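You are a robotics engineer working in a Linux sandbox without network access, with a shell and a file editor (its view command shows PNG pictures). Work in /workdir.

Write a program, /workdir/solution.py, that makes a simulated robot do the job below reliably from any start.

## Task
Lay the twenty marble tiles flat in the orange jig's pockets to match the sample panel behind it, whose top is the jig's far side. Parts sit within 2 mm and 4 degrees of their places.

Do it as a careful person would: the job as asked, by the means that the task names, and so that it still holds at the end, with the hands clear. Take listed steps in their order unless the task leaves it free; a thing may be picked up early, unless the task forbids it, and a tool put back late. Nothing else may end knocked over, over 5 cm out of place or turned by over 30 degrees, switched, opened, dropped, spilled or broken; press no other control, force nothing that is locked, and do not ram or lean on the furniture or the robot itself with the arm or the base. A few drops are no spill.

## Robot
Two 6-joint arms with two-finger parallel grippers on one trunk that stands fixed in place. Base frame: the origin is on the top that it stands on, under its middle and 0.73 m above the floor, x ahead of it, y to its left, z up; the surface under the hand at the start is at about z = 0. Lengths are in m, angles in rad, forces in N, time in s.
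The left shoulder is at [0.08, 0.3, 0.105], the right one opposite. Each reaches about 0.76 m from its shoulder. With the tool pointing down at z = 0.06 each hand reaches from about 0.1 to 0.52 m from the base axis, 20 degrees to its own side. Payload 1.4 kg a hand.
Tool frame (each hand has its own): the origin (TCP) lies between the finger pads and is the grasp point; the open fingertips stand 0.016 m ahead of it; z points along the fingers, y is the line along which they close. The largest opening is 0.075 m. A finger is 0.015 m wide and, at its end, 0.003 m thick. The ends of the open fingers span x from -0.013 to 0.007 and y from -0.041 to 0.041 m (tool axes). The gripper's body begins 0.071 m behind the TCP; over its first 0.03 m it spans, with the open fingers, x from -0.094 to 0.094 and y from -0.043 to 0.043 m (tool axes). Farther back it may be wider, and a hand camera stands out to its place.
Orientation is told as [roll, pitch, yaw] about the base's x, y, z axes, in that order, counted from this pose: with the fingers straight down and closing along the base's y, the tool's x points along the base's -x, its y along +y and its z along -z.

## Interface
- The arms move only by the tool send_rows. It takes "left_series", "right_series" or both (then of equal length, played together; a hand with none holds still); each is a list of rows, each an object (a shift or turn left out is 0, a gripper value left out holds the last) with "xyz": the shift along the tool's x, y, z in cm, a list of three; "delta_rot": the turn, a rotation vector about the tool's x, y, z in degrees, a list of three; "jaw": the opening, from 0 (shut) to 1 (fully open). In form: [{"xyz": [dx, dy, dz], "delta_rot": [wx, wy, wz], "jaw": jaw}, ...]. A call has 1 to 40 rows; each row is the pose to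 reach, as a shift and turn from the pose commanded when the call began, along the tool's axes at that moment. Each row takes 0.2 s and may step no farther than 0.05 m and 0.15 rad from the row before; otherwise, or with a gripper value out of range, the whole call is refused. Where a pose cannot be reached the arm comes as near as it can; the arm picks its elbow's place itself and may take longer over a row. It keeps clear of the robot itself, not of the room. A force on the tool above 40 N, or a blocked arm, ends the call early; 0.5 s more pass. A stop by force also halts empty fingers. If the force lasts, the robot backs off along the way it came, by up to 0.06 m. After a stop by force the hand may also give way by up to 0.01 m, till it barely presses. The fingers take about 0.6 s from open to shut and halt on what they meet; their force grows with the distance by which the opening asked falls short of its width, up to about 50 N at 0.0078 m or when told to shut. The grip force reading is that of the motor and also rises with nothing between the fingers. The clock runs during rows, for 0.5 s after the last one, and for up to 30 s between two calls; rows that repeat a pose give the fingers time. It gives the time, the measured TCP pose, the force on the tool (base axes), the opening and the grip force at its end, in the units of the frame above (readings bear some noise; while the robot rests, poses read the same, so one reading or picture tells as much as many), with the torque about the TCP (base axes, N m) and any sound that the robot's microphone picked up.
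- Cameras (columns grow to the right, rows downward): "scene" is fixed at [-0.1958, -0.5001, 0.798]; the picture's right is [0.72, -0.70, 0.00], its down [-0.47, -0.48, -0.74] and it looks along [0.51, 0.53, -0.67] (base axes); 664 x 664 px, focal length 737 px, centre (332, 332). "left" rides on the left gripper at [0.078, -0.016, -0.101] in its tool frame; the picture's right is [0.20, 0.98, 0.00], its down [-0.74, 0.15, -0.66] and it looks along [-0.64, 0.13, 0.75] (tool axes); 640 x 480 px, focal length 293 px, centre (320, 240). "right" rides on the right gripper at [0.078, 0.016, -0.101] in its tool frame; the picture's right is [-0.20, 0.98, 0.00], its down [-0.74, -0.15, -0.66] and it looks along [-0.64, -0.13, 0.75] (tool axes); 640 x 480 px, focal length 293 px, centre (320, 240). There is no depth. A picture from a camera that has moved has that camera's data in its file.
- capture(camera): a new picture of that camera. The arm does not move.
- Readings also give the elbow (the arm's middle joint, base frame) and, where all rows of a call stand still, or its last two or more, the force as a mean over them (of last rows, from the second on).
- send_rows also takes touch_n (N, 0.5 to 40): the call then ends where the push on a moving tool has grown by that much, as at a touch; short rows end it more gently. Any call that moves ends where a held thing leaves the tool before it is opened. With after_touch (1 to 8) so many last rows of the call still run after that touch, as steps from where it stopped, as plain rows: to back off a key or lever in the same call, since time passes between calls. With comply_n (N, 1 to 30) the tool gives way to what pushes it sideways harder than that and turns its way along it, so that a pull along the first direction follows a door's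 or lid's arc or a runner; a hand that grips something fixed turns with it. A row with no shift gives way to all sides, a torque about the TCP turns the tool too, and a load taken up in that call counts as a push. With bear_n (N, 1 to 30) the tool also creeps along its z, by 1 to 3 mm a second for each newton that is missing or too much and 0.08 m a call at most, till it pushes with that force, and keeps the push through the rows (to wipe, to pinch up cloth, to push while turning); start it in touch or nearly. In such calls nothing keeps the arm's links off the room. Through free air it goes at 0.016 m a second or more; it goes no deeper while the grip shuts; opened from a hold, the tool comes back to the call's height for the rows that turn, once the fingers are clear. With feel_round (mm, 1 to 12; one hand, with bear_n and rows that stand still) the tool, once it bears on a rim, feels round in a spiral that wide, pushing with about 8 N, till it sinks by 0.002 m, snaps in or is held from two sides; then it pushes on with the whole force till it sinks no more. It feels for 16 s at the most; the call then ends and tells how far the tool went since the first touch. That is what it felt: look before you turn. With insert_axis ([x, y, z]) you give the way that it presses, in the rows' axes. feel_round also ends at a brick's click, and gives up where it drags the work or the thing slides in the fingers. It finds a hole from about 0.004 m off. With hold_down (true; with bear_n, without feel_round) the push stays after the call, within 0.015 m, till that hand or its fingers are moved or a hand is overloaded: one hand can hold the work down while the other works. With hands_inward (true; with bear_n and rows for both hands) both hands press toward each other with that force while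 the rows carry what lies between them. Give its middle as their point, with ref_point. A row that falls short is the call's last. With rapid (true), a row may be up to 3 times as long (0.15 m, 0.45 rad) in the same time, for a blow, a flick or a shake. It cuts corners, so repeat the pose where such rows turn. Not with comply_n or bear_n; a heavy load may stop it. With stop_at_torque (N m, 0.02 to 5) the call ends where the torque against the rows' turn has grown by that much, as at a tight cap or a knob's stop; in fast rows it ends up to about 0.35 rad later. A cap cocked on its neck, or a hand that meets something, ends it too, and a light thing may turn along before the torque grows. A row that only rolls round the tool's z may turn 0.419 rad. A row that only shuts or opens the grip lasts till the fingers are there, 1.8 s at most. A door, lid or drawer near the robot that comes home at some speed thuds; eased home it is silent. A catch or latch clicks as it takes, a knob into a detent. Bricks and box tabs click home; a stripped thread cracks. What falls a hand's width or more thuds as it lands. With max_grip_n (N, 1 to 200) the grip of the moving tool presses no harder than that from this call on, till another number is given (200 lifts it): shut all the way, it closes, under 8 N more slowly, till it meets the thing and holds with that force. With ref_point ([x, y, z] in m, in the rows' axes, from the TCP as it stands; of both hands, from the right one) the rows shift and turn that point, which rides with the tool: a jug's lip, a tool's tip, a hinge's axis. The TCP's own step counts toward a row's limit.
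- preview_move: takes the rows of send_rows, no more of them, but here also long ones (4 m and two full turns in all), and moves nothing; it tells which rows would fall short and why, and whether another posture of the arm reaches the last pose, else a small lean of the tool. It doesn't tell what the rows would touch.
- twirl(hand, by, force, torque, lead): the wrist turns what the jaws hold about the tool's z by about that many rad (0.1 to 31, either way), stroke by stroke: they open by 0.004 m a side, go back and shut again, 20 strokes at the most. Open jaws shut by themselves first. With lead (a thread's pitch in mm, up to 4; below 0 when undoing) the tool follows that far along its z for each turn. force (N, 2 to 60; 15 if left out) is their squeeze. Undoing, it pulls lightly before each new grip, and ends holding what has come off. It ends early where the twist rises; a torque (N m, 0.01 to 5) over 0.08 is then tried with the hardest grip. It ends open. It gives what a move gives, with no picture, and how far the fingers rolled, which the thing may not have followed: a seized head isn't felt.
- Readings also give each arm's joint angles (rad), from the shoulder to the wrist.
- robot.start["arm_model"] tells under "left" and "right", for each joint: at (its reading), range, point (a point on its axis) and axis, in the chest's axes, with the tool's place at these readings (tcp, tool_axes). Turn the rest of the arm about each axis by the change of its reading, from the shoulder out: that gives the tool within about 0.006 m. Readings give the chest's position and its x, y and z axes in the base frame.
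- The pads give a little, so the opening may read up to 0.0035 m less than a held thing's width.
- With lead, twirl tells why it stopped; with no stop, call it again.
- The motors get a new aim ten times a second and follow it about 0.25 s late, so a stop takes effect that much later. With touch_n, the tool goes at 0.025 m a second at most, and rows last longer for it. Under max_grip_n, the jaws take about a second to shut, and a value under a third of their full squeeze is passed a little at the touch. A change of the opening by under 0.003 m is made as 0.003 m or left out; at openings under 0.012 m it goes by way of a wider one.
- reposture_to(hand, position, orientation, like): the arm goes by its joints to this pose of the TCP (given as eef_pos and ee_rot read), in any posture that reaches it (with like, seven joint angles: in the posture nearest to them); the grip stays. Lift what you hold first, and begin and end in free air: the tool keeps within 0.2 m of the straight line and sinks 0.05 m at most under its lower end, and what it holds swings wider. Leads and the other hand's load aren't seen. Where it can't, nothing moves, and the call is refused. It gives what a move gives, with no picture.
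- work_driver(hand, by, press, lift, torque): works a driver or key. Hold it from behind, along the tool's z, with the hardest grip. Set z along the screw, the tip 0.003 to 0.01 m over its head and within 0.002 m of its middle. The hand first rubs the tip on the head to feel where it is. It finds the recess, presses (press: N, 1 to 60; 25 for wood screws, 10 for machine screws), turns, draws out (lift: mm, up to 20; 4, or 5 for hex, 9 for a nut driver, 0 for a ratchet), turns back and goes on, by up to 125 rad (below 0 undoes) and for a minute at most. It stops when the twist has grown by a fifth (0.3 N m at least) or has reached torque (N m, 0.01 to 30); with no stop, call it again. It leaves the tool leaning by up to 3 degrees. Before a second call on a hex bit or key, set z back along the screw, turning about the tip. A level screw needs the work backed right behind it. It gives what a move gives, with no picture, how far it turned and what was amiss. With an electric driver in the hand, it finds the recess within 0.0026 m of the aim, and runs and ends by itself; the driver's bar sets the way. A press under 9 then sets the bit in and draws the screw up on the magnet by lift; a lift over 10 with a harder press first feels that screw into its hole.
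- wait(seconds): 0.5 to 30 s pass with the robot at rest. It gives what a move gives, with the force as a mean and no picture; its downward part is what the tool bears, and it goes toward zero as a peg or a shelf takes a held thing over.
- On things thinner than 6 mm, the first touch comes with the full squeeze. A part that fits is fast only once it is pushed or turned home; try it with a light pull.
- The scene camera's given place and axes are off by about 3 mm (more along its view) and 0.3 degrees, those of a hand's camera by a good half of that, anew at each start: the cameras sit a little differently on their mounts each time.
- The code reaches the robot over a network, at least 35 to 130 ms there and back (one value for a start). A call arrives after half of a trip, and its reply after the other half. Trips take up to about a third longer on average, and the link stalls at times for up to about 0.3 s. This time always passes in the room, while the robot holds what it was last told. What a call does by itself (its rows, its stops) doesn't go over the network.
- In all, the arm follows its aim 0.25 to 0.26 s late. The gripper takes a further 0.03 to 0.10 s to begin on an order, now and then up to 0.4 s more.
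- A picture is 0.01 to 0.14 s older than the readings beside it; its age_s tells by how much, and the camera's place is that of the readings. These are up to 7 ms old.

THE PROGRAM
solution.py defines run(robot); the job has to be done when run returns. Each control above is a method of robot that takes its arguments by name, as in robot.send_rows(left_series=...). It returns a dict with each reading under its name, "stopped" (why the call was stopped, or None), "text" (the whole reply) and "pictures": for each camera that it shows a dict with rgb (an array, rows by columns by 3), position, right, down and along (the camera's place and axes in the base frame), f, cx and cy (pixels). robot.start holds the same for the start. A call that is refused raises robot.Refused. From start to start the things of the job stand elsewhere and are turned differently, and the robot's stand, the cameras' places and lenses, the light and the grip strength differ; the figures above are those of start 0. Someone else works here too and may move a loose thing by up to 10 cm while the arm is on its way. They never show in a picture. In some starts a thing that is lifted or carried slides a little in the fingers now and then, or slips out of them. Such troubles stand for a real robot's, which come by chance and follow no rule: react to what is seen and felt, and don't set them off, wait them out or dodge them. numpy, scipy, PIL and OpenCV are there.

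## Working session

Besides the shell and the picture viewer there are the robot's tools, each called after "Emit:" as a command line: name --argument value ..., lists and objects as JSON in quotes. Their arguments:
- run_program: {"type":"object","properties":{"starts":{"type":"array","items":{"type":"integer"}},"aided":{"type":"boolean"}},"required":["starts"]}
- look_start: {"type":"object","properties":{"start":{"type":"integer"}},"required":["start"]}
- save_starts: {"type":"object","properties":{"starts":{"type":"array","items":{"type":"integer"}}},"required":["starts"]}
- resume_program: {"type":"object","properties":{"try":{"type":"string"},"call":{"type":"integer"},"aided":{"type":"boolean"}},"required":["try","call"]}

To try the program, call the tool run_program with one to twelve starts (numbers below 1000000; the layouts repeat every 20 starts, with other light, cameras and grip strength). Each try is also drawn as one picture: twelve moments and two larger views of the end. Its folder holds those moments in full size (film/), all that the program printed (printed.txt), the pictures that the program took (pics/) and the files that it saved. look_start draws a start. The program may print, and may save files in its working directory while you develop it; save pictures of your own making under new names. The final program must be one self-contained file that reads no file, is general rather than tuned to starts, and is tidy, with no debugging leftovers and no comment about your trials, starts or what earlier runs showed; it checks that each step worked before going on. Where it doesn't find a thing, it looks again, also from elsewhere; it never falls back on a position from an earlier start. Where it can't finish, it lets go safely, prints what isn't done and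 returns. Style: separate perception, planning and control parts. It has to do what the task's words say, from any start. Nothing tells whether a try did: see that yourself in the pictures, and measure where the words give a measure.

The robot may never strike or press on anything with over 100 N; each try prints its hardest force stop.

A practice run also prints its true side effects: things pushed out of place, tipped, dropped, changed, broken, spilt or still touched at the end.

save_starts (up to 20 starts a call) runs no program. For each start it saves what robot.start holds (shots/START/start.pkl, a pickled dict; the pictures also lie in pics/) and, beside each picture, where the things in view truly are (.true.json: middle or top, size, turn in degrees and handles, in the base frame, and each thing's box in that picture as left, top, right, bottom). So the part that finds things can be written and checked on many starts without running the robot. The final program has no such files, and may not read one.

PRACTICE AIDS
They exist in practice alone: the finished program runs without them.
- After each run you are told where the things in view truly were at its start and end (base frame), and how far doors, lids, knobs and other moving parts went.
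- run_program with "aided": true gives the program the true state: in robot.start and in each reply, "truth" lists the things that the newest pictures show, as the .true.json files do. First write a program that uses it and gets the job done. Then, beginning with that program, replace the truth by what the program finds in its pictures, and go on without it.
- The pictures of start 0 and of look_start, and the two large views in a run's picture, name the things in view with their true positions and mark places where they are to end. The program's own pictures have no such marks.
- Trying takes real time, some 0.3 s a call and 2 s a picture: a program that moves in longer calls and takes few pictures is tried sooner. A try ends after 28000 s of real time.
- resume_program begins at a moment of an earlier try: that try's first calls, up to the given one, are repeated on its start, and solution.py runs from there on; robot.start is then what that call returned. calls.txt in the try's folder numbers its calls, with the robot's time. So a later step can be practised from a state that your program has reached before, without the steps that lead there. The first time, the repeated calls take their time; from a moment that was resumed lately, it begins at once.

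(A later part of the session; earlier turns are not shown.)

```bash
cd /workdir && cat parts/b_qjig.py parts/c_calib.py parts/d_bench.py
```

```text
def match_jig(view, middle, reach, yaws):
    """The jig's pose within reach of middle that best explains the orange plate and its ribs, and a score."""
    step, size = 2 * MM, 171
    orange = cv2.morphologyEx(view.colours["orange"], cv2.MORPH_CLOSE, np.ones((5, 5))) * view.clear
    grey = np.clip(view.rgb[..., 1], 0, 255).astype(np.uint8)
    ridges = cv2.GaussianBlur(ramp(view.rgb[..., 1] - cv2.medianBlur(grey, 7), 2, 14) * orange, (0, 0), 1.2)
    span = size + 2 * int(reach / step)
    orange, wood = (plan_view(view, image, middle, FLOOR, span, step) for image in (orange, view.colours["wood"] * view.clear))
    ridges = cv2.GaussianBlur(plan_view(view, ridges, middle, RIB_TOP, span, step), (0, 0), 0.8)
    best = None, 0.0
    for yaw in yaws:
        flat = turn_z(yaw)[:2, :2]
        plate = drawn(PLATE @ flat.T, size, step)
        ring = cv2.dilate(plate, np.ones((17, 17))) - plate
        ribs = np.zeros((size, size), np.uint8)
        cv2.polylines(ribs, list(np.round(((RIBS[..., :2] @ flat.T)[..., ::-1] / step + size // 2) * 16).astype(np.int32)),
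                      False, 255, 1, cv2.LINE_AA, 4)
        ribs = np.float32(ribs / ribs.sum()) - plate / plate.sum()
        score = (cv2.matchTemplate(orange, (plate - 2 * ring) / plate.sum(), cv2.TM_CCORR)
                 - cv2.matchTemplate(wood, plate / plate.sum(), cv2.TM_CCORR) + 2 * cv2.matchTemplate(ridges, ribs, cv2.TM_CCORR))
        at = np.unravel_index(score.argmax(), score.shape)
        if score[at] > best[1]:
            best = make_pose(turn_z(yaw), [*(middle + (np.array(at) - len(score) // 2) * step), 0]), score[at]
    return best


def find_jig(view):
    """The jig's pose from a camera whose own pose is trusted, or None; also the share of its ribs that showed."""
    jig, _ = match_jig(view, np.array([0.35, 0.0]), 0.4, np.arange(-45, 45, 3) * DEG)
    if jig is None:
        return None, 0
    trial = copy.copy(view)
    slopes = carried_step(jig[:3, 3], view.eye)
    trial.prior = view.pose, slopes @ flat_spread(4 * MM, 2 * DEG) @ slopes.T
    fit(trial, jig=jig, radii=(4, 3, 2, 1.5))
    jig = view.pose @ inverse(trial.pose) @ jig
    return make_pose(turn_z(yaw_of(jig)), [*jig[:2, 3], 0]), trial.support * (trial.seen > 20)


def cells_of(pocket):
    row, column, rows, columns = pocket
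    return np.array([(c + 0.5, r + 0.5) for r in range(row, row + rows) for c in range(column, column + columns)])


def read_panel(view, jig):
    """Each pocket's colour on the sample panel, or None where the panel doesn't show plainly.

    The four small tiles fix the panel's grid in the picture; every cell is then read at several points.
    """
    colours = view.colours
    warm = np.maximum(np.maximum(colours["red"], colours["orange"]), colours["yellow"]) * view.clear
    _, _, stats, centres = cv2.connectedComponentsWithStats(cv2.morphologyEx((warm > 0.5).astype(np.uint8), cv2.MORPH_CLOSE, np.ones((3, 3))))
    behind = apply(inverse(jig), view.on_plane(centres, TILE_HEIGHT))[:, 0] > PLATE[:, 0].max() + 0.03
    spots = centres[behind & (stats[:, cv2.CC_STAT_AREA] > 40) & (stats[:, cv2.CC_STAT_AREA] < 5000)][:16]
    squares = np.float32([cells_of(pocket)[0] for pocket in POCKETS if pocket[2:] == (1, 1)])
    probes = np.array([[0, 0], [0.25, 0.25], [0.25, -0.25], [-0.25, 0.25], [-0.25, -0.25]])
    upright = make_pose(position=apply(jig, [0.25, 0, 0.1])) @ make_pose(jig[:3, :3])
    best = None, 0.55
    for chosen in itertools.combinations(spots, 4):
        eye = apply(inverse(upright), view.eye)
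        rays = np.c_[(np.array(chosen) - view.centre) / view.focal, np.ones(4)] @ (upright[:3, :3].T @ view.pose[:3, :3]).T
        hits = eye - rays * eye[0] / np.maximum(rays[:, :1], 1e-3)
        order = sorted(range(4), key=lambda k: -hits[k, 2])
        order = sorted(order[:2], key=lambda k: -hits[k, 1]) + sorted(order[2:], key=lambda k: -hits[k, 1])
        mapping = cv2.getPerspectiveTransform(squares, np.float32(chosen)[order])
        pattern, worst = [], 1.0
        for pocket in POCKETS:
            pixels = cv2.perspectiveTransform((cells_of(pocket)[:, None] + probes).reshape(1, -1, 2), mapping)[0]
            shares = {name: sample(colours[name] * view.clear, pixels).mean() for name in ("green", "white", "yellow")}
            if pocket[2:] == (1, 1):
                shares = {"yellow": shares["yellow"], "red": sample(warm, pixels).mean() - shares["yellow"]}
            else:
                del shares["yellow"]
            pattern.append(max(shares, key=shares.get))
            worst = min(worst, shares[pattern[-1]])
            if worst < best[1]:
                break
        else:
            best = dict(zip(POCKETS, pattern)), worst
    return best


def align_with_jig(view, jig, laid):
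    """Moves a camera whose pose is only roughly known to where the jig's ribs fit; False if they never do."""
    expected, covariance = view.prior
    starts = np.random.default_rng(0).multivariate_normal(np.zeros(6), covariance / 2, 15)
    for step in [np.zeros(6), *starts]:
        view.pose = nudge(expected, step)
        found, _ = match_jig(view, jig[:2, 3], 0.05, yaw_of(jig) + np.arange(-9, 10, 3) * DEG)
        if found is not None:
            view.pose = jig @ inverse(found) @ view.pose
            fit(view, jig=jig, radii=(14, 10, 6, 3, 1.5), blockers=laid)
            if view.support > 0.8 and view.seen > 80:
                return True
    view.pose, view.covariance = view.prior
    return False

# ---- Where the hands truly are -------------------------------------------------------

class Calibration:
    """A Kalman filter for the error between a hand's read pose and its true one.

    The state holds the joints' offsets, their sag under gravity, offsets of the arm's base and of the
    tool, the play of the first joint, and a local remainder that fades as the arm moves on.
    """

    LOCAL = slice(-6, None)
    LOCAL_SPREAD = spread(1.2 * MM, 1.2 * MM, 1.0 * MM, 0.2 * DEG, 0.2 * DEG, 0.2 * DEG)
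    STEP_SPREAD = spread(0.25 * MM, 0.25 * MM, 0.2 * MM, 0.06 * DEG, 0.06 * DEG, 0.06 * DEG)
    PLAY = 0.0022

    def __init__(self, side, read):
        self.side, self.read, self.slack = side, read, 0.0
        self.covariance = spread(*[1.5 * DEG] * 6, 0.04, 0.04, 0.08, 0.08, 8 * MM, 8 * MM, 2 * MM, 0.3 * DEG, 0.3 * DEG, 0.3 * DEG,
                                 *[1.5 * MM] * 3, *[0.5 * DEG] * 3, 0.5, *np.sqrt(np.diag(self.LOCAL_SPREAD)))
        self.state = np.zeros(len(self.covariance))
        self.state[-7] = 1.0

    def slopes(self, read, slack):
        points, axes, _ = joint_axes(self.side, joint_angles(self.side, read))
        joints = np.c_[np.cross(axes, read[:3, 3] - points), axes].T
        weight = apply(read, WRIST_IN_TOOL * [0.6, 0, 0.6])
        torques = np.sum(axes * np.cross(weight - points, [0, 0, -1]), axis=1)
        return np.c_[joints, (joints * torques)[:, 1:5], carried_step(ARM_BASES[self.side], read[:3, 3]),
                     np.kron(np.eye(2), read[:3, :3]), joints[:, 0] * slack, np.eye(6)]

    def slack_at(self, read):
        swung = joint_angles(self.side, read)[0] - joint_angles(self.side, self.read)[0]
        return np.clip(self.slack - swung, -self.PLAY, self.PLAY)

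    def fading(self, read):
        step = difference(read, self.read)
        return np.exp(-np.linalg.norm(step[:3]) / 0.25 - np.linalg.norm(step[3:]) / 2.0)

    def error_at(self, read):
        state = self.state.copy()
        state[self.LOCAL] *= self.fading(read)
        return self.slopes(read, self.slack_at(read)) @ state

    def true_pose(self, read):
        return nudge(read, self.error_at(read))

    def read_pose(self, true):
        """The pose that will be read when the hand truly stands at this one."""
        read = true
        for _ in range(4):
            read = nudge(true, -self.error_at(read))
        return read

    def joint_offsets(self):
        """About how much larger the joints' angles for a true pose are than their readings will be."""
        angles = np.array([joint_angles(self.side, self.read)[0], 0.6, 1.5, 1.1, 0, 0])
        return joint_angles(self.side, self.true_pose(joint_axes(self.side, angles)[2])) - angles

    def follow(self, read):
        """Takes note that the hand has moved."""
        keep = np.ones(len(self.state))
        keep[self.LOCAL] = self.fading(read)
        self.state *= keep
        self.covariance *= np.outer(keep, keep)
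        self.covariance[self.LOCAL, self.LOCAL] += (1 - keep[-1] ** 2) * self.LOCAL_SPREAD + self.STEP_SPREAD
        self.slack, self.read = self.slack_at(read), read

    def expect(self, mount):
        """The camera's likely pose, its covariance and how it depends on the state."""
        tool = self.true_pose(self.read)
        camera = tool @ mount
        slopes = carried_step(tool[:3, 3], camera[:3, 3]) @ self.slopes(self.read, self.slack)
        return camera, slopes @ self.covariance @ slopes.T, slopes

    def learn(self, mount, view):
        """Takes over the camera pose that a fit has drawn from the expected one and a picture."""
        camera, covariance, slopes = self.expect(mount)
        gain = self.covariance @ slopes.T @ np.linalg.inv(covariance)
        for _ in range(3):
            self.state += gain @ difference(view.pose, self.true_pose(self.read) @ mount)
        self.covariance -= gain @ (covariance - view.covariance) @ gain.T
        self.covariance = (self.covariance + self.covariance.T) / 2


# ---- What is known of the bench ------------------------------------------------------

GROUND_STEP = 5 * MM
SEATED_SPREAD = flat_spread(0.7 * MM, 1 * DEG)


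def top_points(tile):
    grid = np.linspace(-0.75, 0.75, 5)
    return apply(tile.pose, np.array([[a, b, 1] for a in grid for b in grid]) * tile.half)


def same_place(first, second):
    return np.linalg.norm(first.xy - second.xy) < 20 * MM


def pooled_support(bodies):
    """How many edge points of these bodies showed, and what share of them fitted."""
    seen = sum(body.seen for body in bodies)
    return seen, sum(body.seen * body.support for body in bodies) / max(seen, 1)


class Bench:
    """The jig, the tiles in it, the loose tiles and the ground that has been seen bare."""

    def __init__(self, jig):
        self.jig = jig
        self.fixtures = furniture(jig) + BASE_PLATES
        self.pattern, self.loose, self.laid = None, [], {}
        x, y = np.meshgrid(np.arange(-0.4, 0.39, GROUND_STEP), np.arange(-0.56, 0.49, GROUND_STEP), indexing="ij")
        self.ground = apply(jig, np.stack([x, y, np.zeros_like(x)], -1))
        self.open = self.is_open(self.ground[..., :2])
        self.bare = np.zeros(x.shape, bool)

    def is_open(self, xy):
        """Whether a loose tile could lie here."""
        points = np.insert(xy, 2, TILE_HEIGHT / 2, axis=-1)
        free = np.min([box.distance(points) for box in self.fixtures], axis=0) > 6 * MM
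        near = np.min([np.linalg.norm(xy - base[:2], axis=-1) for base in ARM_BASES.values()], axis=0) < 0.75
        return free & near & (xy[..., 0] > -0.04) & (np.linalg.norm(xy, axis=-1) > 0.065) & ~over_jig(self.jig, xy)

    def empty_pockets(self):
        return [pocket for pocket in POCKETS if pocket not in self.laid]

    def mark_laid(self, pocket):
        self.laid[pocket] = Tile(self.pattern[pocket], pocket_pose(self.jig, pocket), SEATED_SPREAD)

    def is_seated(self, pocket):
        """Whether the last picture showed this pocket's tile flat in its place; None if it showed too little."""
        tile = self.laid[pocket]
        if tile.seen < 20:
            return None
        off = difference(tile.pose, tile.prior[0])
        return bool(tile.support > 0.75 and np.abs(off[:2]).max() < 1.5 * MM and abs(off[5]) < 3.5 * DEG)

    def study(self, view, held=None):
        """Fits the camera, the held tile and all else in view to a picture, and notes what it showed.

        Returns the loose tiles that it measured, or None if the picture can't be squared with the jig.
        """
        laid, carried = list(self.laid.values()), [held] if held else []
        for tile in laid:
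            tile.pose = tile.prior[0]
        tiles = [tile for tile in find_tiles(view, self.is_open, laid + carried) if tile.match > 0.6]
        tiles += [Tile(known.colour, known.pose, flat_spread(3 * MM, 3 * DEG)) for known in self.loose
                  if view.is_near(known.xy) and view.shows(top_points(known), carried).mean() > 0.6
                  and not any(same_place(known, tile) for tile in tiles)]
        for radii in ((6, 4, 2, 1.5), (14, 10, 6, 3, 1.5)):
            for body in [view] + tiles + laid + carried:
                body.pose = body.prior[0]
            fit(view, tiles + laid, self.jig, held, radii)
            seen, support = pooled_support([view] + laid)
            if seen < 40 or support > 0.7:
                break
        sound = [tile for tile in tiles + laid if tile.support > 0.7 or tile.seen == 0]
        if len(sound) < len(tiles + laid):
            fit(view, sound, self.jig, held, (3, 2, 1.5), [tile for tile in tiles + laid if tile not in sound])
        seen, support = pooled_support([view] + laid)
        if seen >= 40 and support < 0.55:
            return None
        measured = [tile for tile in tiles if tile.support > 0.7 and tile.seen >= 10
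                    and view.shows(top_points(tile), carried).mean() > 0.6]
        self.note_tiles(view, measured, carried)
        self.note_ground(view, carried)
        return measured

    def note_tiles(self, view, measured, carried):
        def is_gone(tile):
            shown = top_points(tile)[view.shows(top_points(tile), carried)]
            return view.is_near(tile.xy) and len(shown) > 15 and sample(view.colours["wood"], view.project(shown)).mean() > 0.7

        self.loose = [known for known in self.loose if not is_gone(known)]
        for tile in sorted(measured, key=lambda tile: tile.support):
            self.loose = [known for known in self.loose if not same_place(known, tile)] + [tile]

    def note_ground(self, view, carried):
        cells = self.open & ~self.bare & view.is_near(self.ground[..., :2])
        points = self.ground[cells]
        self.bare[cells] = view.shows(points, self.loose + carried) & (sample(view.colours["wood"], view.project(points)) > 0.5)

    def room_on(self, cells, margin):
        """For each cell of the ground, how far it is inside these cells, less the loose tiles and a margin round them."""
        for tile in self.loose:
            cells = cells & (tile.distance(self.ground) > margin)
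        return cv2.distanceTransform(np.pad(cells, 1).astype(np.uint8), cv2.DIST_L2, 5)[1:-1, 1:-1] * GROUND_STEP

    def free_spots(self):
        """Places where a tile can be put down, and the room that each has."""
        room = self.room_on(self.bare, 3 * MM)[::4, ::4]
        return self.ground[::4, ::4][room > 38 * MM], room[room > 38 * MM]

    def unseen_spot(self, visited):
        """The most promising place where a tile could lie unseen, or None."""
        room = self.room_on(self.open & ~self.bare, 8 * MM)
        for spot in visited:
            room[np.linalg.norm(self.ground - spot, axis=-1) < 0.05] = 0
        spots, room = self.ground[room > 11 * MM], room[room > 11 * MM]
        if len(spots) == 0:
            return None
        return spots[np.argmin(np.linalg.norm(spots - self.jig[:3, 3], axis=1) - 4 * np.minimum(room, 0.04))]
```

```bash
cd /workdir && cat parts/e_plan.py parts/f_control.py
```

```text
# ======================================================================================
# Planning
# ======================================================================================

POCKET_DEPTH = 3.6 * MM
FINGER_ROOM = 7 * MM
RELAY_COST = 5.0
POCKET_TILTS = np.arange(-20, 21, 5) * DEG
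RELAY_TILTS = np.arange(-35, 36, 5) * DEG

Move = namedtuple("Move", "side tile grasp pocket direct")


def grasp_poses(tilts, depths):
    """Tool poses in a tile's frame, by quarter turn and tilt, with the fingertips so deep under its top."""
    rotation = turn_z(np.arange(4)[:, None] * np.pi / 2) @ turn_y(tilts) @ TOOL_DOWN
    return make_pose(rotation, np.multiply.outer(TILE_HEIGHT / 2 - depths, [0, 0, 1]) - rotation @ [0, 0, TIP])


# A tile that goes into the jig is held by its top rim, so that the fingers stay above its neighbours.
POCKET_GRASPS = grasp_poses(POCKET_TILTS, POCKET_DEPTH)
RELAY_GRASPS = grasp_poses(RELAY_TILTS, 11 * MM - TIP_HALF_WIDTH * np.abs(np.sin(RELAY_TILTS)))


def grip_width(tile, grasp):
    return 2 * np.abs(grasp[:3, 1]) @ tile.half


def penalty(value, least, ample):
    """Nothing for an ample value, rising to two at the least one, and endless below that."""
    return np.where(value < least, np.inf, 2 * np.clip((ample - value) / (ample - least), 0, 1) ** 2)


def lowest(poses, points):
    return apply(poses, points)[..., 2].min(-1)


def folded_pose(side, swing, radius=0.22, height=0.13):
    """A pose with the arm drawn in and swung to this angle."""
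    return make_pose(turn_z(swing), ARM_BASES[side] * [1, 1, 0]) @ make_pose(TOOL_DOWN, (radius, 0, height))


class Planner:
    """Chooses moves, grasps, viewpoints and routes. Costs are endless for what can't be done."""

    def __init__(self, bench, hands):
        self.bench, self.hands = bench, hands
        self.shunned = []
        self.parking = {side: self.parking_pose(side) for side in SIDES}

    # ---- Costs of poses

    def body_gap(self, side, poses, other):
        """How far the arm stays from the fixtures, the mast, itself and the other arm at its pose."""
        arm = arm_spheres(side, poses)
        moving, hand = arm[..., MOVING_SPHERES, :], arm[..., HAND_SPHERES, :]
        gaps = [(box.distance(moving[..., :3]) - moving[..., 3]).min(-1) for box in self.bench.fixtures]
        gaps += [sphere_gap(moving, MAST), sphere_gap(hand, arm[..., UPPER_ARM_SPHERES, :]) + 5 * MM,
                 sphere_gap(moving, arm_spheres(other_side(side), other)) - 15 * MM,
                 (hand[..., 2] - hand[..., 3]).min(-1) - TILE_HEIGHT + 5 * MM]
        return np.min(gaps, axis=0)

    def reach_cost(self, side, poses):
        angles = joint_angles(side, poses) - self.hands[side].calibration.joint_offsets()
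        return penalty(joint_margin(angles), 0.04, 0.2)

    def pose_cost(self, side, poses):
        cost = self.reach_cost(side, poses)
        within = np.isfinite(cost)
        if within.any():
            cost[within] += penalty(self.body_gap(side, poses[within], self.parking[other_side(side)]), 5 * MM, 30 * MM)
        for pose in (pose for whose, pose in self.shunned if whose == side):
            cost += 6 * np.exp(-np.sum(((poses - pose)[..., :3, :] / [0.4, 0.4, 0.4, 0.04]) ** 2, axis=(-1, -2)))
        return cost

    def work_cost(self, side, poses, rough=False):
        """The cost of coming straight down to these poses; a rough one heeds the joints alone."""
        cost = self.reach_cost if rough else self.pose_cost
        tilts = np.arccos(np.clip(-poses[..., 2, 2], -1, 1))
        return np.maximum(cost(side, poses), cost(side, raised(poses, 0.03))) + (tilts / (17 * DEG)) ** 2

    def finger_cost(self, tile, grasps):
        """The cost of the open fingers' nearness to other things, for grasps by quarter turn and tilt."""
        solids = [other for other in self.bench.loose + list(self.bench.laid.values())
                  if other is not tile and np.linalg.norm(other.xy - tile.xy) < 0.12]
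        solids += self.bench.fixtures + jig_boxes(self.bench.jig)
        points = np.array([apply(tile.pose @ turned, finger_points(grip_width(tile, turned[0]) + 2 * FINGER_ROOM)) for turned in grasps])
        return penalty(np.min([box.distance(points).min(-1) for box in solids], axis=0), 0.5 * MM, 5 * MM)

    def pocket_cost(self, side, pocket):
        """The cost of laying this pocket's tile, for each of the pocket grasps."""
        tile = Tile(self.bench.pattern[pocket], pocket_pose(self.bench.jig, pocket))
        return self.work_cost(side, tile.alike(tile.pose)[:, None, None] @ POCKET_GRASPS).min(0)

    # ---- Moves

    def next_move(self, active):
        """The best move that brings a known tile toward an empty pocket, or None."""
        moves = []
        for colour in TILE_SIZES:
            tiles = [tile for tile in self.bench.loose if tile.colour == colour]
            pockets = [pocket for pocket in self.bench.empty_pockets() if self.bench.pattern[pocket] == colour]
            if tiles and pockets:
                laying = {pocket: np.array([self.pocket_cost(side, pocket) for side in SIDES]) for pocket in pockets}
                table = [self.moves_of(tile, laying) for tile in tiles]
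                chosen = linear_sum_assignment(np.minimum([[cost for cost, _ in row] for row in table], 1e3))
                moves += [table[row][column] for row, column in zip(*chosen) if np.isfinite(table[row][column][0])]
        return min(moves, key=lambda entry: entry[0] + 1.5 * (entry[1].side != active), default=(0, None))[1]

    def moves_of(self, tile, laying):
        """For each pocket, the cost of the best move of this tile toward it, and that move."""
        shallow, deep = (np.array([self.work_cost(side, tile.pose @ grasps) for side in SIDES]) + self.finger_cost(tile, grasps)
                         for grasps in (POCKET_GRASPS, RELAY_GRASPS))
        moves = []
        for pocket, costs in laying.items():
            direct = shallow + costs
            relay = deep + RELAY_COST + np.minimum(costs.min((1, 2), keepdims=True), 1) + costs.min()
            cost, grasps = (direct, POCKET_GRASPS) if direct.min() < relay.min() else (relay, RELAY_GRASPS)
            side, quarter, tilt = np.unravel_index(cost.argmin(), cost.shape)
            way = np.linalg.norm(tile.xy - pocket_pose(self.bench.jig, pocket)[:2, 3])
            moves.append((cost.min() + 3 * way ** 2, Move(SIDES[side], tile, grasps[quarter, tilt], pocket, cost is direct)))
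        return moves

    def pocket_place(self, hand, pocket):
        """The pose in the pocket at which the held tile can best be laid, or None."""
        places = hand.load.alike(pocket_pose(self.bench.jig, pocket))
        poses = places @ inverse(hand.load.pose)
        cost = self.work_cost(hand.side, poses)
        cost[lowest(poses, finger_points(hand.opening)) < LAID_TOP - 8 * MM] = np.inf
        return places[cost.argmin()] if cost.min() < 6 + RELAY_COST else None

    def ground_place(self, hand, pocket):
        """The pose on free ground from which the held tile can best go on to the pocket, or None."""
        spots, room = self.bench.free_spots()
        yaws = np.arange(0, 360, 20) * DEG
        places = make_pose(turn_z(yaws), spots[:, None] + [0, 0, TILE_HEIGHT / 2]).reshape(-1, 4, 4)
        cost = penalty(room, 35 * MM, 55 * MM) + 8 * np.sum((spots - pocket_pose(self.bench.jig, pocket)[:3, 3]) ** 2, axis=1)
        cost = np.repeat(cost, len(yaws))
        laying = {side: self.pocket_cost(side, pocket) for side in SIDES}
        for rough in (True, False):
            total = cost + self.work_cost(hand.side, places @ inverse(hand.load.pose), rough)
            places, cost, total = (values[np.isfinite(total)] for values in (places, cost, total))
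            if len(places) == 0:
                return None
            picks = {side: self.work_cost(side, places[:, None, None] @ POCKET_GRASPS, rough) for side in SIDES}
            total += np.min([picks[side] + np.minimum(laying[side], 3 * RELAY_COST) for side in SIDES], axis=(0, 2, 3)).clip(0, 30)
            best = np.argsort(total)[:300]
            places, cost = places[best], cost[best]
        return places[0]

    # ---- Where to stand and look

    def parking_pose(self, side):
        poses = folded_pose(side, OUTWARD[side] * np.arange(70, -21, -10) * DEG)
        gaps = self.body_gap(side, poses, folded_pose(other_side(side), 0.0))
        return poses[np.argmax(np.minimum(gaps, 40 * MM))]

    def viewpoint(self, sides, target, distance, direction=(0, 0, -1), tried=()):
        """A side and a tool pose whose camera sees the target, along direction and unlike the tried views; or None."""
        rotations = (turn_z(np.arange(0, 360, 15)[:, None] * DEG) @ turn_y(np.arange(-60, 21, 10) * DEG) @ TOOL_DOWN).reshape(-1, 3, 3)
        best = np.inf, None
        for side, stretch in itertools.product(sides, (1, 1.25, 1.5)):
            hand = self.hands[side]
            ray = hand.mount[:3, :3] @ turn_x(17 * DEG)[:, 2]
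            poses = make_pose(rotations, target - rotations @ (hand.mount[:3, 3] + stretch * distance * ray))
            cost = self.pose_cost(side, poses) + 4 * (1 - rotations @ ray @ direction) + 2 * (stretch - 1)
            cost += penalty(lowest(poses, finger_points(MAX_OPENING)) - self.carry_height(), 0, 5 * MM)
            cost += np.linalg.norm(poses[:, :3, 3] - hand.pose[:3, 3], axis=1)
            for eye in tried:
                cost += 3 * np.exp(-np.sum((apply(poses, hand.mount[:3, 3]) - eye) ** 2, axis=1) / (0.5 * distance) ** 2)
            if cost.min() < best[0]:
                best = cost.min(), (side, poses[cost.argmin()])
        return best[1]

    # ---- Routes

    def carry_height(self):
        return max([LAID_TOP] + [tile.corners()[:, 2].max() for tile in self.bench.loose]) + 14 * MM

    def hover(self, hand, pose):
        """The pose raised, if need be, till fingers and load clear all tiles."""
        return raised(pose, max(self.carry_height() - lowest(pose, hand.outline()), 0))

    def route(self, hand, goal):
        """Poses that lead to the goal by way of the joints, clear of everything; None if there is no such way."""
        side, outline = hand.side, hand.outline()
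        start, end = joint_angles(side, hand.pose), joint_angles(side, goal)
        ways = [[start, end]]
        for radius, height in ((0.3, 0.07), (0.22, 0.1), (0.3, 0.18)):
            def drawn_in(swing, twist):
                return np.r_[joint_angles(side, folded_pose(side, swing, radius, height))[:5], twist]
            ways += [[start, drawn_in(*(start + end)[[0, 5]] / 2), end], [start, drawn_in(*start[[0, 5]]), end],
                     [start, drawn_in(*end[[0, 5]]), end], [start, drawn_in(*start[[0, 5]]), drawn_in(*end[[0, 5]]), end]]
        best = 0.0, None
        for way in ways:
            poses = joint_axes(side, np.concatenate([np.linspace(a, b, 30) for a, b in zip(way, way[1:])]))[2]
            heights = lowest(poses, outline)
            level = np.linspace(heights[0], heights[-1], len(poses))
            poses = raised(poses, (level if len(way) == 2 else np.maximum(level, heights)) - heights)
            gaps = np.min([self.body_gap(side, poses, self.hands[other_side(side)].pose)]
                          + [box.distance(apply(poses, outline)).min(-1) for box in self.bench.fixtures], axis=0)
            wanted = np.clip(min(gaps[0], gaps[-1]) - 2 * MM, -0.02, 0.025)
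            if gaps.min() >= wanted:
                return poses
            if gaps.min() > best[0]:
                best = gaps.min(), poses
        return best[1]


# ======================================================================================
# Control
# ======================================================================================

GRIP_FORCE = 20
MOST_ROWS = 40
LAG_LIMIT = np.array([15 * MM, 15 * MM, 20 * MM, 3 * DEG, 3 * DEG, 3 * DEG])
GRIP_SPREAD = spread(1 * MM, 0.3 * MM, 1 * MM, 0.5 * DEG, 1.5 * DEG, 0.5 * DEG)


class Setback(Exception):
    """A step that didn't work out; the job goes on from wherever that left it."""


def read_pose(reply, side):
    return make_pose(Rotation.from_euler("xyz", reply[side + "_ee_rot"]).as_matrix() @ TOOL_DOWN, reply[side + "_eef_pos"])


def paced(poses, stride, swivel=0.11):
    """Rows along a path, evenly paced but for a gentle start and end."""
    steps = np.array([difference(after, before) for before, after in zip(poses, poses[1:])])
    lengths = np.maximum(np.linalg.norm(steps[:, :3], axis=1) / stride, np.linalg.norm(steps[:, 3:], axis=1) / swivel)
    marks = np.r_[0, np.cumsum(lengths + 1e-6)]
    strides = np.ones(int(np.ceil(marks[-1])))
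    if len(strides) > 2:
        strides = np.r_[0.4, strides, 0.3]
    places = np.interp(np.cumsum(strides) / strides.sum() * marks[-1], marks, np.arange(len(poses)))
    index = np.minimum(places.astype(int), len(steps) - 1)
    return nudge(np.asarray(poses)[index], steps[index] * (places - index)[:, None])


class Hand:
    """One arm with its gripper and camera. Poses given to it are true ones, not read ones."""

    def __init__(self, robot, side):
        self.robot, self.side = robot, side
        self.command, self.lag = read_pose(robot.start, side), np.zeros(6)
        self.calibration = Calibration(side, self.command)
        self.note(robot.start)
        picture = robot.start["pictures"][side]
        self.stated_mount = inverse(self.read) @ stated_pose(picture)
        self.mount, self.mount_quality = fit_mount(picture, self.stated_mount, self.opening)
        self.load = None

    def note(self, reply):
        self.read, self.opening = read_pose(reply, self.side), reply[self.side + "_gripper_width"]
        self.calibration.follow(self.read)

    @property
    def pose(self):
        return self.calibration.true_pose(self.read)

    def outline(self):
        """Points of the fingers and of their load, in the tool's frame."""
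        return np.concatenate([finger_points(self.opening)] + ([self.load.corners()] if self.load else []))

    def play(self, commands, opening=None, **options):
        """Sends commanded poses as rows, in one call, and checks how it ended."""
        rows = [{"xyz": (local[:3, 3] * 100).tolist(), "delta_rot": Rotation.from_matrix(local[:3, :3]).as_rotvec(degrees=True).tolist()}
                for local in inverse(self.command) @ np.array(commands)]
        if opening is not None:
            rows = [dict(row, jaw=float(np.clip(opening / MAX_OPENING, 0, 1))) for row in rows]
        try:
            reply = self.robot.send_rows(**{self.side + "_series": rows}, **options)
        except self.robot.Refused as refusal:
            raise Setback(f"a move was refused: {refusal}") from refusal
        self.note(reply)
        fell_short = any(key.startswith(self.side + " hand out of reach") for key in reply)
        self.command = self.read if reply["stopped"] or fell_short else commands[-1]
        if reply["stopped"] or fell_short:
            self.lag = np.zeros(6)
            raise Setback(reply["stopped"] or f"the {self.side} hand fell short")

    def move(self, poses, opening=None, touching=False):
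        """Goes through these poses; in free air it learns by how much the soft arm trails its command."""
        commands = [nudge(self.calibration.read_pose(pose), self.lag) for pose in poses]
        for first in range(0, len(commands), MOST_ROWS):
            self.play(commands[first:first + MOST_ROWS], opening)
        if not touching:
            self.lag = np.clip(self.lag + 0.7 * (difference(self.command, self.read) - self.lag), -LAG_LIMIT, LAG_LIMIT)

    def shift(self, goal, stride=12 * MM, **options):
        self.move(paced([self.pose, goal], stride), **options)

    def miss(self, goal):
        """How far the fingertips are from where the goal has them: sideways, counting the turn, and in height."""
        step = carried_step(self.pose[:3, 3], apply(self.pose, [0, 0, TIP + 5 * MM])) @ difference(goal, self.pose)
        return np.linalg.norm(step[:2]) + 0.02 * abs(step[5]), abs(step[2])

    def settle(self, goal, sideways, upright):
        """Corrects the pose till it is so near the goal; tells whether it had to move."""
        for tries in range(10):
            if np.all(np.array(self.miss(goal)) < np.array([sideways, upright]) * (1 + 0.08 * tries)):
                return tries > 0
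            self.shift(goal, 7 * MM)
        if max(self.miss(goal)) > 4 * MM:
            raise Setback(f"the {self.side} hand is held off its place")
        return True

    def set_opening(self, opening):
        self.play([self.command], opening, max_grip_n=GRIP_FORCE)

    def take(self, tile):
        """Notes that the shut fingers hold this tile, which they have squared up and centred."""
        pose = inverse(self.pose) @ tile.pose
        across = np.argmax(np.abs(pose[1, :3]))
        rotation = turn(np.cross(pose[:3, across] * np.sign(pose[1, across]), [0, 1, 0])) @ pose[:3, :3]
        self.load = Tile(tile.colour, make_pose(rotation, pose[:3, 3] * [1, 0, 1]), GRIP_SPREAD)

    def load_in_world(self):
        tool = self.pose
        axes = np.kron(np.eye(2), tool[:3, :3])
        return Tile(self.load.colour, tool @ self.load.prior[0], axes @ self.load.prior[1] @ axes.T)

    def capture(self):
        picture = self.robot.capture(camera=self.side)["pictures"][self.side]
        self.read = stated_pose(picture) @ inverse(self.stated_mount)
        self.calibration.follow(self.read)
        return picture

    def view_of(self, picture):
        """The picture with the pose that the calibration expects of the camera."""
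        view = View(picture, *self.calibration.expect(self.mount)[:2])
        view.cover_hand(self.mount, self.opening)
        return view
```

```bash
cd /workdir && cat parts/g_job.py parts/z_dev.py dev.py t19.py
```

```text
MOST_STEPS = 130


class Job:
    """The work, step by step; each step looks at how it went."""

    def __init__(self, robot):
        self.robot = robot
        self.hands = {side: Hand(robot, side) for side in SIDES}
        self.bench = self.planner = self.move = None
        self.active, self.parked, self.visited = "left", set(), []

    # ---- Moving and looking

    def rise(self, hand, opening=None):
        goal = self.planner.hover(hand, hand.pose)
        if goal[2, 3] - hand.pose[2, 3] > 6 * MM:
            hand.shift(goal, 8 * MM, opening=opening)

    def follow_route(self, hand, goal, opening=None):
        self.rise(hand)
        route = self.planner.route(hand, goal)
        if route is None:
            raise Setback(f"the {hand.side} hand has no clear way")
        hand.move(paced(route, 30 * MM), opening)

    def park(self, side):
        if side not in self.parked:
            self.follow_route(self.hands[side], self.planner.parking[side], MAX_OPENING)
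            self.parked.add(side)

    def travel(self, hand, goal, opening=None):
        """Brings a hand over the goal, with the other one out of its way. The goal is shunned if that fails."""
        self.park(other_side(hand.side))
        self.active = hand.side
        self.parked.discard(hand.side)
        self.planner.shunned.append((hand.side, goal))
        self.follow_route(hand, self.planner.hover(hand, goal), opening)
        self.planner.shunned.pop()

    def robot_spheres(self, looking=None):
        arms = [arm_spheres(side, hand.pose)[HAND_SPHERES.stop if side == looking else 0:] for side, hand in self.hands.items()]
        return np.concatenate([MAST] + arms)

    def look(self, hand):
        """Takes in a picture from the hand's camera; returns the loose tiles that it measured."""
        view = hand.view_of(hand.capture())
        view.cover_solids(self.bench.fixtures, self.robot_spheres(hand.side))
        held = hand.load_in_world() if hand.load else None
        measured = self.bench.study(view, held)
        if measured is None:
            raise Setback(f"the {hand.side} camera's picture doesn't match the jig")
        hand.calibration.learn(hand.mount, view)
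        if held:
            hand.load.support = held.support
            if held.support > 0.55:
                hand.load.pose = hand.mount @ inverse(view.pose) @ held.pose
        return measured

    def go_to_see(self, target, distance, tried, sides=SIDES, direction=(0, 0, -1)):
        """Brings a hand's camera to a new viewpoint of the target; returns that hand."""
        viewpoint = self.planner.viewpoint(sides, target, distance, direction, tried)
        if viewpoint is None:
            raise Setback("a place can't be seen from anywhere")
        hand = self.hands[viewpoint[0]]
        tried.append(apply(viewpoint[1], hand.mount[:3, 3]))
        self.travel(hand, viewpoint[1], MAX_OPENING)
        return hand

    def scene_view(self, reply=None):
        """The scene camera's view, and the spheres round the robot at that time."""
        picture = (reply or self.robot.capture(camera="scene"))["pictures"]["scene"]
        return View(picture, stated_pose(picture), spread(*[1e-6] * 6)), self.robot_spheres()

    def study_scene(self, view, spheres):
        if self.bench.pattern is None:
            self.bench.pattern = read_panel(view, self.bench.jig)[0]
        view.cover_solids(self.bench.fixtures, spheres)
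        self.bench.study(view)

    # ---- Getting to know the bench

    def survey(self):
        scenes = [self.scene_view(self.robot.start)]
        jig, support = find_jig(scenes[0][0])
        for radius in (0.22, 0.34):
            if support < 0.7:
                self.uncover_bench(scenes[0][0].eye, radius)
                scenes.append(self.scene_view())
                jig, support = max((jig, support), find_jig(scenes[-1][0]), key=lambda found: found[1])
        if support < 0.2:
            raise Setback("the jig can't be found")
        self.bench = Bench(jig)
        self.planner = Planner(self.bench, self.hands)
        for side in SIDES:
            self.park(side)
        for scene in scenes + [self.scene_view()]:
            self.study_scene(*scene)
        for side in SIDES[::-1]:
            self.calibrate(self.hands[side])
        self.read_sample()

    def uncover_bench(self, eye, radius):
        """Draws the arms in; the one that the scene camera looks over is swung aside."""
        for side, hand in self.hands.items():
            start = joint_angles(side, hand.pose)
            drawn_in = joint_angles(side, folded_pose(side, start[0], radius))
            aside = np.r_[OUTWARD[side] * 70 * DEG if OUTWARD[side] * eye[1] > 0.3 else start[0], drawn_in[1:]]
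            hand.move(paced(joint_axes(side, np.r_[np.linspace(start, drawn_in, 20), np.linspace(drawn_in, aside, 20)])[2], 30 * MM))

    def calibrate(self, hand):
        """Learns where the hand truly is from two views of the empty jig."""
        tried, aligned = [], 0
        while aligned < 2:
            if len(tried) == 6:
                raise Setback(f"the {hand.side} camera can't make out the jig")
            self.go_to_see(self.bench.jig[:3, 3], 0.21 if aligned else 0.26, tried, [hand.side])
            picture = hand.capture()
            mount, quality = fit_mount(picture, hand.mount, hand.opening)
            if not aligned and quality > hand.mount_quality:
                hand.mount, hand.mount_quality = mount, quality
            view = hand.view_of(picture)
            if align_with_jig(view, self.bench.jig, []):
                hand.calibration.learn(hand.mount, view)
                aligned += 1

    def read_sample(self):
        tried = []
        while self.bench.pattern is None:
            if len(tried) == 6:
                raise Setback("the sample panel can't be read")
            facing = self.bench.jig[:3, :3] @ turn_y(30 * DEG)[:, 0]
            hand = self.go_to_see(apply(self.bench.jig, PANEL_MIDDLE), 0.32, tried, direction=facing)
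            self.bench.pattern = read_panel(hand.view_of(hand.capture()), self.bench.jig)[0]

    def search(self):
        """Looks over the next place where a tile could lie unseen; False once there is none left."""
        if not self.visited:
            for side in SIDES:
                self.park(side)
            self.visited.append(self.bench.jig[:3, 3])
            self.bench.bare[:] = False
            self.study_scene(*self.scene_view())
            return True
        spot = self.bench.unseen_spot(self.visited)
        if spot is None:
            return False
        self.visited.append(spot)
        self.look(self.go_to_see(spot, 0.22, []))
        return True

    # ---- Moving a tile

    def sight(self, hand, tile):
        """The tile as the hand's camera now measures it."""
        for seen in self.look(hand):
            if seen.colour == tile.colour and same_place(seen, tile):
                seen.pose = max(seen.alike(seen.pose), key=lambda pose: pose[:3, 0] @ tile.pose[:3, 0])
                return seen
        self.bench.loose = [other for other in self.bench.loose if not same_place(other, tile)]
        raise Setback(f"a {tile.colour} tile isn't where it was")

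    def pick(self, move):
        hand, width = self.hands[move.side], grip_width(move.tile, move.grasp)
        self.travel(hand, move.tile.pose @ move.grasp, width + 2 * FINGER_ROOM)
        tile = self.sight(hand, move.tile)
        goal = tile.pose @ move.grasp
        if not np.isfinite(self.planner.finger_cost(tile, move.grasp[None, None]) + self.planner.work_cost(hand.side, goal[None])):
            return
        self.planner.shunned.append((hand.side, goal))
        hand.settle(raised(goal, 18 * MM), 2.5 * MM, 8 * MM)
        for tries in range(3):
            hand.settle(goal, 2 * MM, 1.5 * MM)
            tile = self.sight(hand, tile)
            goal = tile.pose @ move.grasp
            hand.settle(goal, 1.5 * MM, 0.7 * MM)
            hand.set_opening(0)
            gripped = abs(hand.opening - width) < 4 * MM
            if gripped and (tries == 2 or hand.miss(goal)[1] < (1.1 if move.direct else 3) * MM):
                break
            hand.set_opening(width + 2 * FINGER_ROOM)
            if not gripped:
                raise Setback(f"the fingers didn't get hold of a {tile.colour} tile")
        self.planner.shunned.pop()
        hand.take(tile)
        self.bench.loose.remove(tile)
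        self.move = move
        self.rise(hand)

    def deliver(self, hand):
        place = self.planner.pocket_place(hand, self.move.pocket)
        if place is not None:
            self.lay(hand, self.move.pocket, place)
            return
        place = self.planner.ground_place(hand, self.move.pocket)
        if place is None:
            raise Setback("there is no room to put a tile down")
        self.put_down(hand, place)

    def put_down(self, hand, place):
        self.travel(hand, place @ inverse(hand.load.pose))
        self.look(hand)
        tile = Tile(hand.load.colour, place)
        if any(other.distance(tile.corners()).min() < 8 * MM or same_place(other, tile) for other in self.bench.loose):
            return
        hand.settle(raised(place, 4 * MM) @ inverse(hand.load.pose), 3 * MM, 2 * MM)
        hand.shift(raised(place, -0.5 * MM) @ inverse(hand.load.pose), 3 * MM, touching=True)
        tile.pose = make_pose(place[:3, :3], [*(hand.pose @ hand.load.pose)[:2, 3], TILE_HEIGHT / 2])
        hand.set_opening(hand.opening + 10 * MM)
        hand.load = None
        self.bench.loose.append(tile)
        self.rise(hand)

    def line_up(self, hand, place):
        """Holds the tile just over its pocket's ribs, as exactly as the camera can tell."""
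        over = raised(place, RIB_TOP - FLOOR + 3.5 * MM)
        for _ in range(3):
            hand.settle(over @ inverse(hand.load.pose), 0.7 * MM, 1.7 * MM)
            self.look(hand)
            if hand.miss(over @ inverse(hand.load.pose))[0] < 0.9 * MM:
                return

    def ease_in(self, hand, place):
        """Lowers the tile into the pocket with a small circling; tells whether it sank between the ribs."""
        goal = raised(place, 0.5 * MM) @ inverse(hand.load.pose)
        angles = np.linspace(0, 2 * np.pi, 9)
        circle = [make_pose(position=1.6 * MM * np.array([np.cos(angle), np.sin(angle), 0])) @ goal for angle in angles]
        hand.move([*paced([hand.pose, goal], 3 * MM), goal, *circle, goal], touching=True)
        return (hand.pose @ hand.load.pose)[2, 3] - place[2, 3] < 3.8 * MM

    def lay(self, hand, pocket, place):
        self.travel(hand, place @ inverse(hand.load.pose))
        self.look(hand)
        hand.settle(raised(place, TILE_HEIGHT + 6 * MM) @ inverse(hand.load.pose), 1.3 * MM, 4 * MM)
        for tries in range(3):
            self.line_up(hand, place)
            if tries == 2 or self.ease_in(hand, place):
                break
        hand.set_opening(hand.opening + 3.8 * MM)
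        hand.load = None
        self.bench.mark_laid(pocket)
        hand.shift(raised(hand.pose, 12 * MM), 5 * MM)
        hand.shift(raised(hand.pose, 16 * MM), opening=MAX_OPENING)
        self.look(hand)
        if not self.bench.is_seated(pocket):
            print("not seated", pocket)

    # ---- The whole job

    def inspect(self):
        tried = []
        for _ in range(3):
            self.look(self.go_to_see(self.bench.jig[:3, 3], 0.2, tried))
            print([self.bench.is_seated(pocket) for pocket in self.bench.laid])
        return True

    def step(self):
        """Does the next piece of work; False when nothing more can be done."""
        hand = self.hands[self.active]
        if hand.load and hand.opening < 10 * MM:
            hand.load = None
            raise Setback("a tile slipped out of the fingers")
        if hand.load:
            self.deliver(hand)
            return True
        if not self.bench.empty_pockets():
            return not self.inspect()
        move = self.planner.next_move(self.active)
        if move is None:
            return self.search()
        self.visited = []
        self.pick(move)
        return True

    def work(self):
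        self.survey()
        for _ in range(MOST_STEPS):
            try:
                if not self.step():
                    return
            except Setback as setback:
                print(f"Setback: {setback}")

    def finish(self):
        if self.planner:
            for side in (self.active, other_side(self.active)):
                self.park(side)


def run(robot):
    job = Job(robot)
    try:
        job.work()
    except Setback as setback:
        print(f"Stopped: {setback}")
    job.finish()


# ---- development only
import pickle, time as _time
class Recorder:
    def __init__(self, robot):
        self._r = robot; self.start = robot.start; self.Refused = robot.Refused; self.log = []; self.n = 0; self.truth = None; self.t = 0
    def __getattr__(self, name):
        f = getattr(self._r, name)
        def call(**kw):
            self.n += 1
            try: r = f(**kw)
            except self.Refused as e:
                self.log.append((name, kw, ('refused', str(e)))); raise
            k = dict(r); k.pop('text', None) if name != 'preview_move' and not r.get('stopped') else 0
            if 'truth' in r: self.truth = r['truth']
            if 'time' in r: self.t = r['time']
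            if r.get('pictures'): k['pictures'] = {c: {a: b for a, b in p.items() if a != 'rgb'} for c, p in r['pictures'].items()}
            self.log.append((name, kw, k)); return r
        return call
    def save(self, **more):
        pickle.dump(dict(start=self.start, log=self.log, **more), open('log.pkl', 'wb'))
np.set_printoptions(precision=2, suppress=True, linewidth=200)
import glob, json, pickle, sys, time
_src=''.join(open(f).read() for f in sorted(glob.glob('/workdir/parts/[a-y]_*.py')))
open('/workdir/v/all.py','w').write(_src)
exec(compile(_src,'/workdir/v/all.py','exec'))
np.set_printoptions(precision=2,suppress=True,linewidth=200)
def load(fn):
    p=json.load(open(fn[:-4]+'.json')); p={k:np.array(v) if isinstance(v,list) else v for k,v in p.items()}
    p['rgb']=cv2.imread(fn)[...,::-1].copy(); return p
def start(s): return pickle.load(open(f'/workdir/shots/{s}/start.pkl','rb'))
def truth(s): return json.load(open(f'/workdir/shots/{s}/pics/000_scene.true.json'))['things']
def nominal(S):
    s=1 if S=='left' else -1
    T=np.eye(4); R=np.array([[0.2030*s,-0.7386,-0.6429],[0.9792,0.1531*s,0.1332*s],[0,-0.6565,0.7543]])
    U,_,V=np.linalg.svd(R); T[:3,:3]=U@V; T[:3,3]=[0.0776,-0.016*s,-0.1003]; return T
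def canvas(view,k=1):
    im=np.clip(view.rgb[...,::-1],0,255).astype('u1')
    return cv2.resize(im,None,fx=k,fy=k,interpolation=cv2.INTER_CUBIC)
def draw_tile(im,view,t,k=1,col=(255,0,255)):
    c=(view.project(t.corners())+.5)*k-.5
    for i in range(8):
        for b in(1,2,4):
            if not i&b and (i&1 or b==1 or True):
                cv2.line(im,tuple(np.clip(c[i]*16,-1e5,1e5).astype(int)),tuple(np.clip(c[i|b]*16,-1e5,1e5).astype(int)),col if (i&1) else tuple(int(x*.6) for x in col),1,cv2.LINE_AA,4)
def draw_jig(im,view,jig,k=1,col=(255,255,0)):
    for s in RIBS:
        c=(view.project(apply(jig,s))+.5)*k-.5
        cv2.line(im,tuple(np.clip(c[0]*16,-1e5,1e5).astype(int)),tuple(np.clip(c[1]*16,-1e5,1e5).astype(int)),col,1,cv2.LINE_AA,4)
def labels(view):
    im=np.zeros(view.rgb.shape,'f4')
    for n,c in dict(green=(0,200,0),yellow=(0,255,255),red=(0,0,255),white=(255,255,255),orange=(0,130,255),wood=(90,60,40)).items():
        im+=view.colours[n][...,None]*np.array(c,'f4')
    return np.clip(im*(.3+.7*view.clear[...,None]),0,255).astype('u1')
def sheet(ims,n,fn='/workdir/v/a.png'):
    ims=list(ims)
    while len(ims)%n: ims.append(np.zeros_like(ims[0]))
    cv2.imwrite(fn,np.vstack([np.hstack(ims[i:i+n]) for i in range(0,len(ims),n)]))
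def picmap(run,log):
    fs=sorted(f for f in glob.glob(run+'/pics/*.png') if not f.split('/')[-1].startswith('000'))
    ns=[i+1 for i,(n,kw,r) in enumerate(log) if n=='capture']
    return dict(zip(ns,fs))
# offline planner test on scene pictures
from dev import *
J=pickle.load(open('v/jigs.pkl','rb'))
class R: pass
PAT=dict(zip(POCKETS,[dict(w='white',g='green',r='red',y='yellow')[c] for c in 'wwwwrggggyggggywwwwr']))
for s in (map(int,sys.argv[1:]) if sys.argv[1:] else range(20)):
    r=R(); r.start=start(s); job=Job(r); b=job.bench=Bench(J[s]); pl=job.planner=Planner(b,job.hands)
    t0=time.time(); job.study_scene(*job.scene_view(r.start)); n0=len(b.loose); t1=time.time()-t0
    T=[]
    for f in glob.glob(f'shots/{s}/pics/000_*.true.json'):
        for x in json.load(open(f))['things']:
            c=x['name'].split()[0]
            if c in TILE_SIZES and not any(np.linalg.norm(t.xy-x['centre'][:2])<.01 for t in T): T.append(Tile(c,make_pose(turn_z(x['yaw']*DEG),[*x['centre'][:2],.0075])))
    extra=[t for t in b.loose if not any(same_place(t,u) for u in T)]
    b.loose=T+extra; b.pattern=PAT; b.bare=b.open.copy(); n=len(b.loose)
    out=[];act='left';bad=[];t0=time.time()
    def go(h,goal):
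        o=job.hands[other_side(h.side)]; o.read=pl.parking[o.side]; o.calibration.read=o.read; o.calibration.PLAY=0
        rt=pl.route(h,pl.hover(h,goal))
        if rt is None: bad.append('noroute')
        elif len(rt)>30: bad.append(len(rt))
        h.read=pl.hover(h,goal); h.calibration.read=h.read
    for i in range(40):
        m=pl.next_move(act)
        if m is None: break
        act=m.side; h=job.hands[act]; h.opening=grip_width(m.tile,m.grasp); go(h,m.tile.pose@m.grasp)
        h.load=Tile(m.tile.colour,inverse(m.grasp)); b.loose.remove(m.tile); tilt=round(np.arccos(-m.grasp[2,2])/DEG)
        c=pl.work_cost(act,(m.tile.pose@m.grasp)[None])[0]-(tilt/17)**2
        p=pl.pocket_place(h,m.pocket)
        if p is not None: b.mark_laid(m.pocket); out.append(f'{act[0]}{tilt or ""}'+('!' if c>1.5 else ''))
        else:
            p=pl.ground_place(h,m.pocket); out.append(f'[{act[0].upper()}{tilt}'+('!' if c>1.5 else '')+']')
            if p is None: out.append('NOROOM'); break
            b.loose.append(Tile(m.tile.colour,p))
        go(h,p@inverse(h.load.pose)); h.load=None
    print(s,'scene',n0,round(t1,1),'known',n,'laid',len(b.laid),' '.join(out),bad,'left',[(t.colour,t.xy.round(3).tolist(),round(yaw_of(t.pose)/DEG)) for t in b.loose],'park',[round(joint_angles(S,pl.parking[S])[0]/DEG) for S in SIDES],round(time.time()-t0),flush=True)
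```

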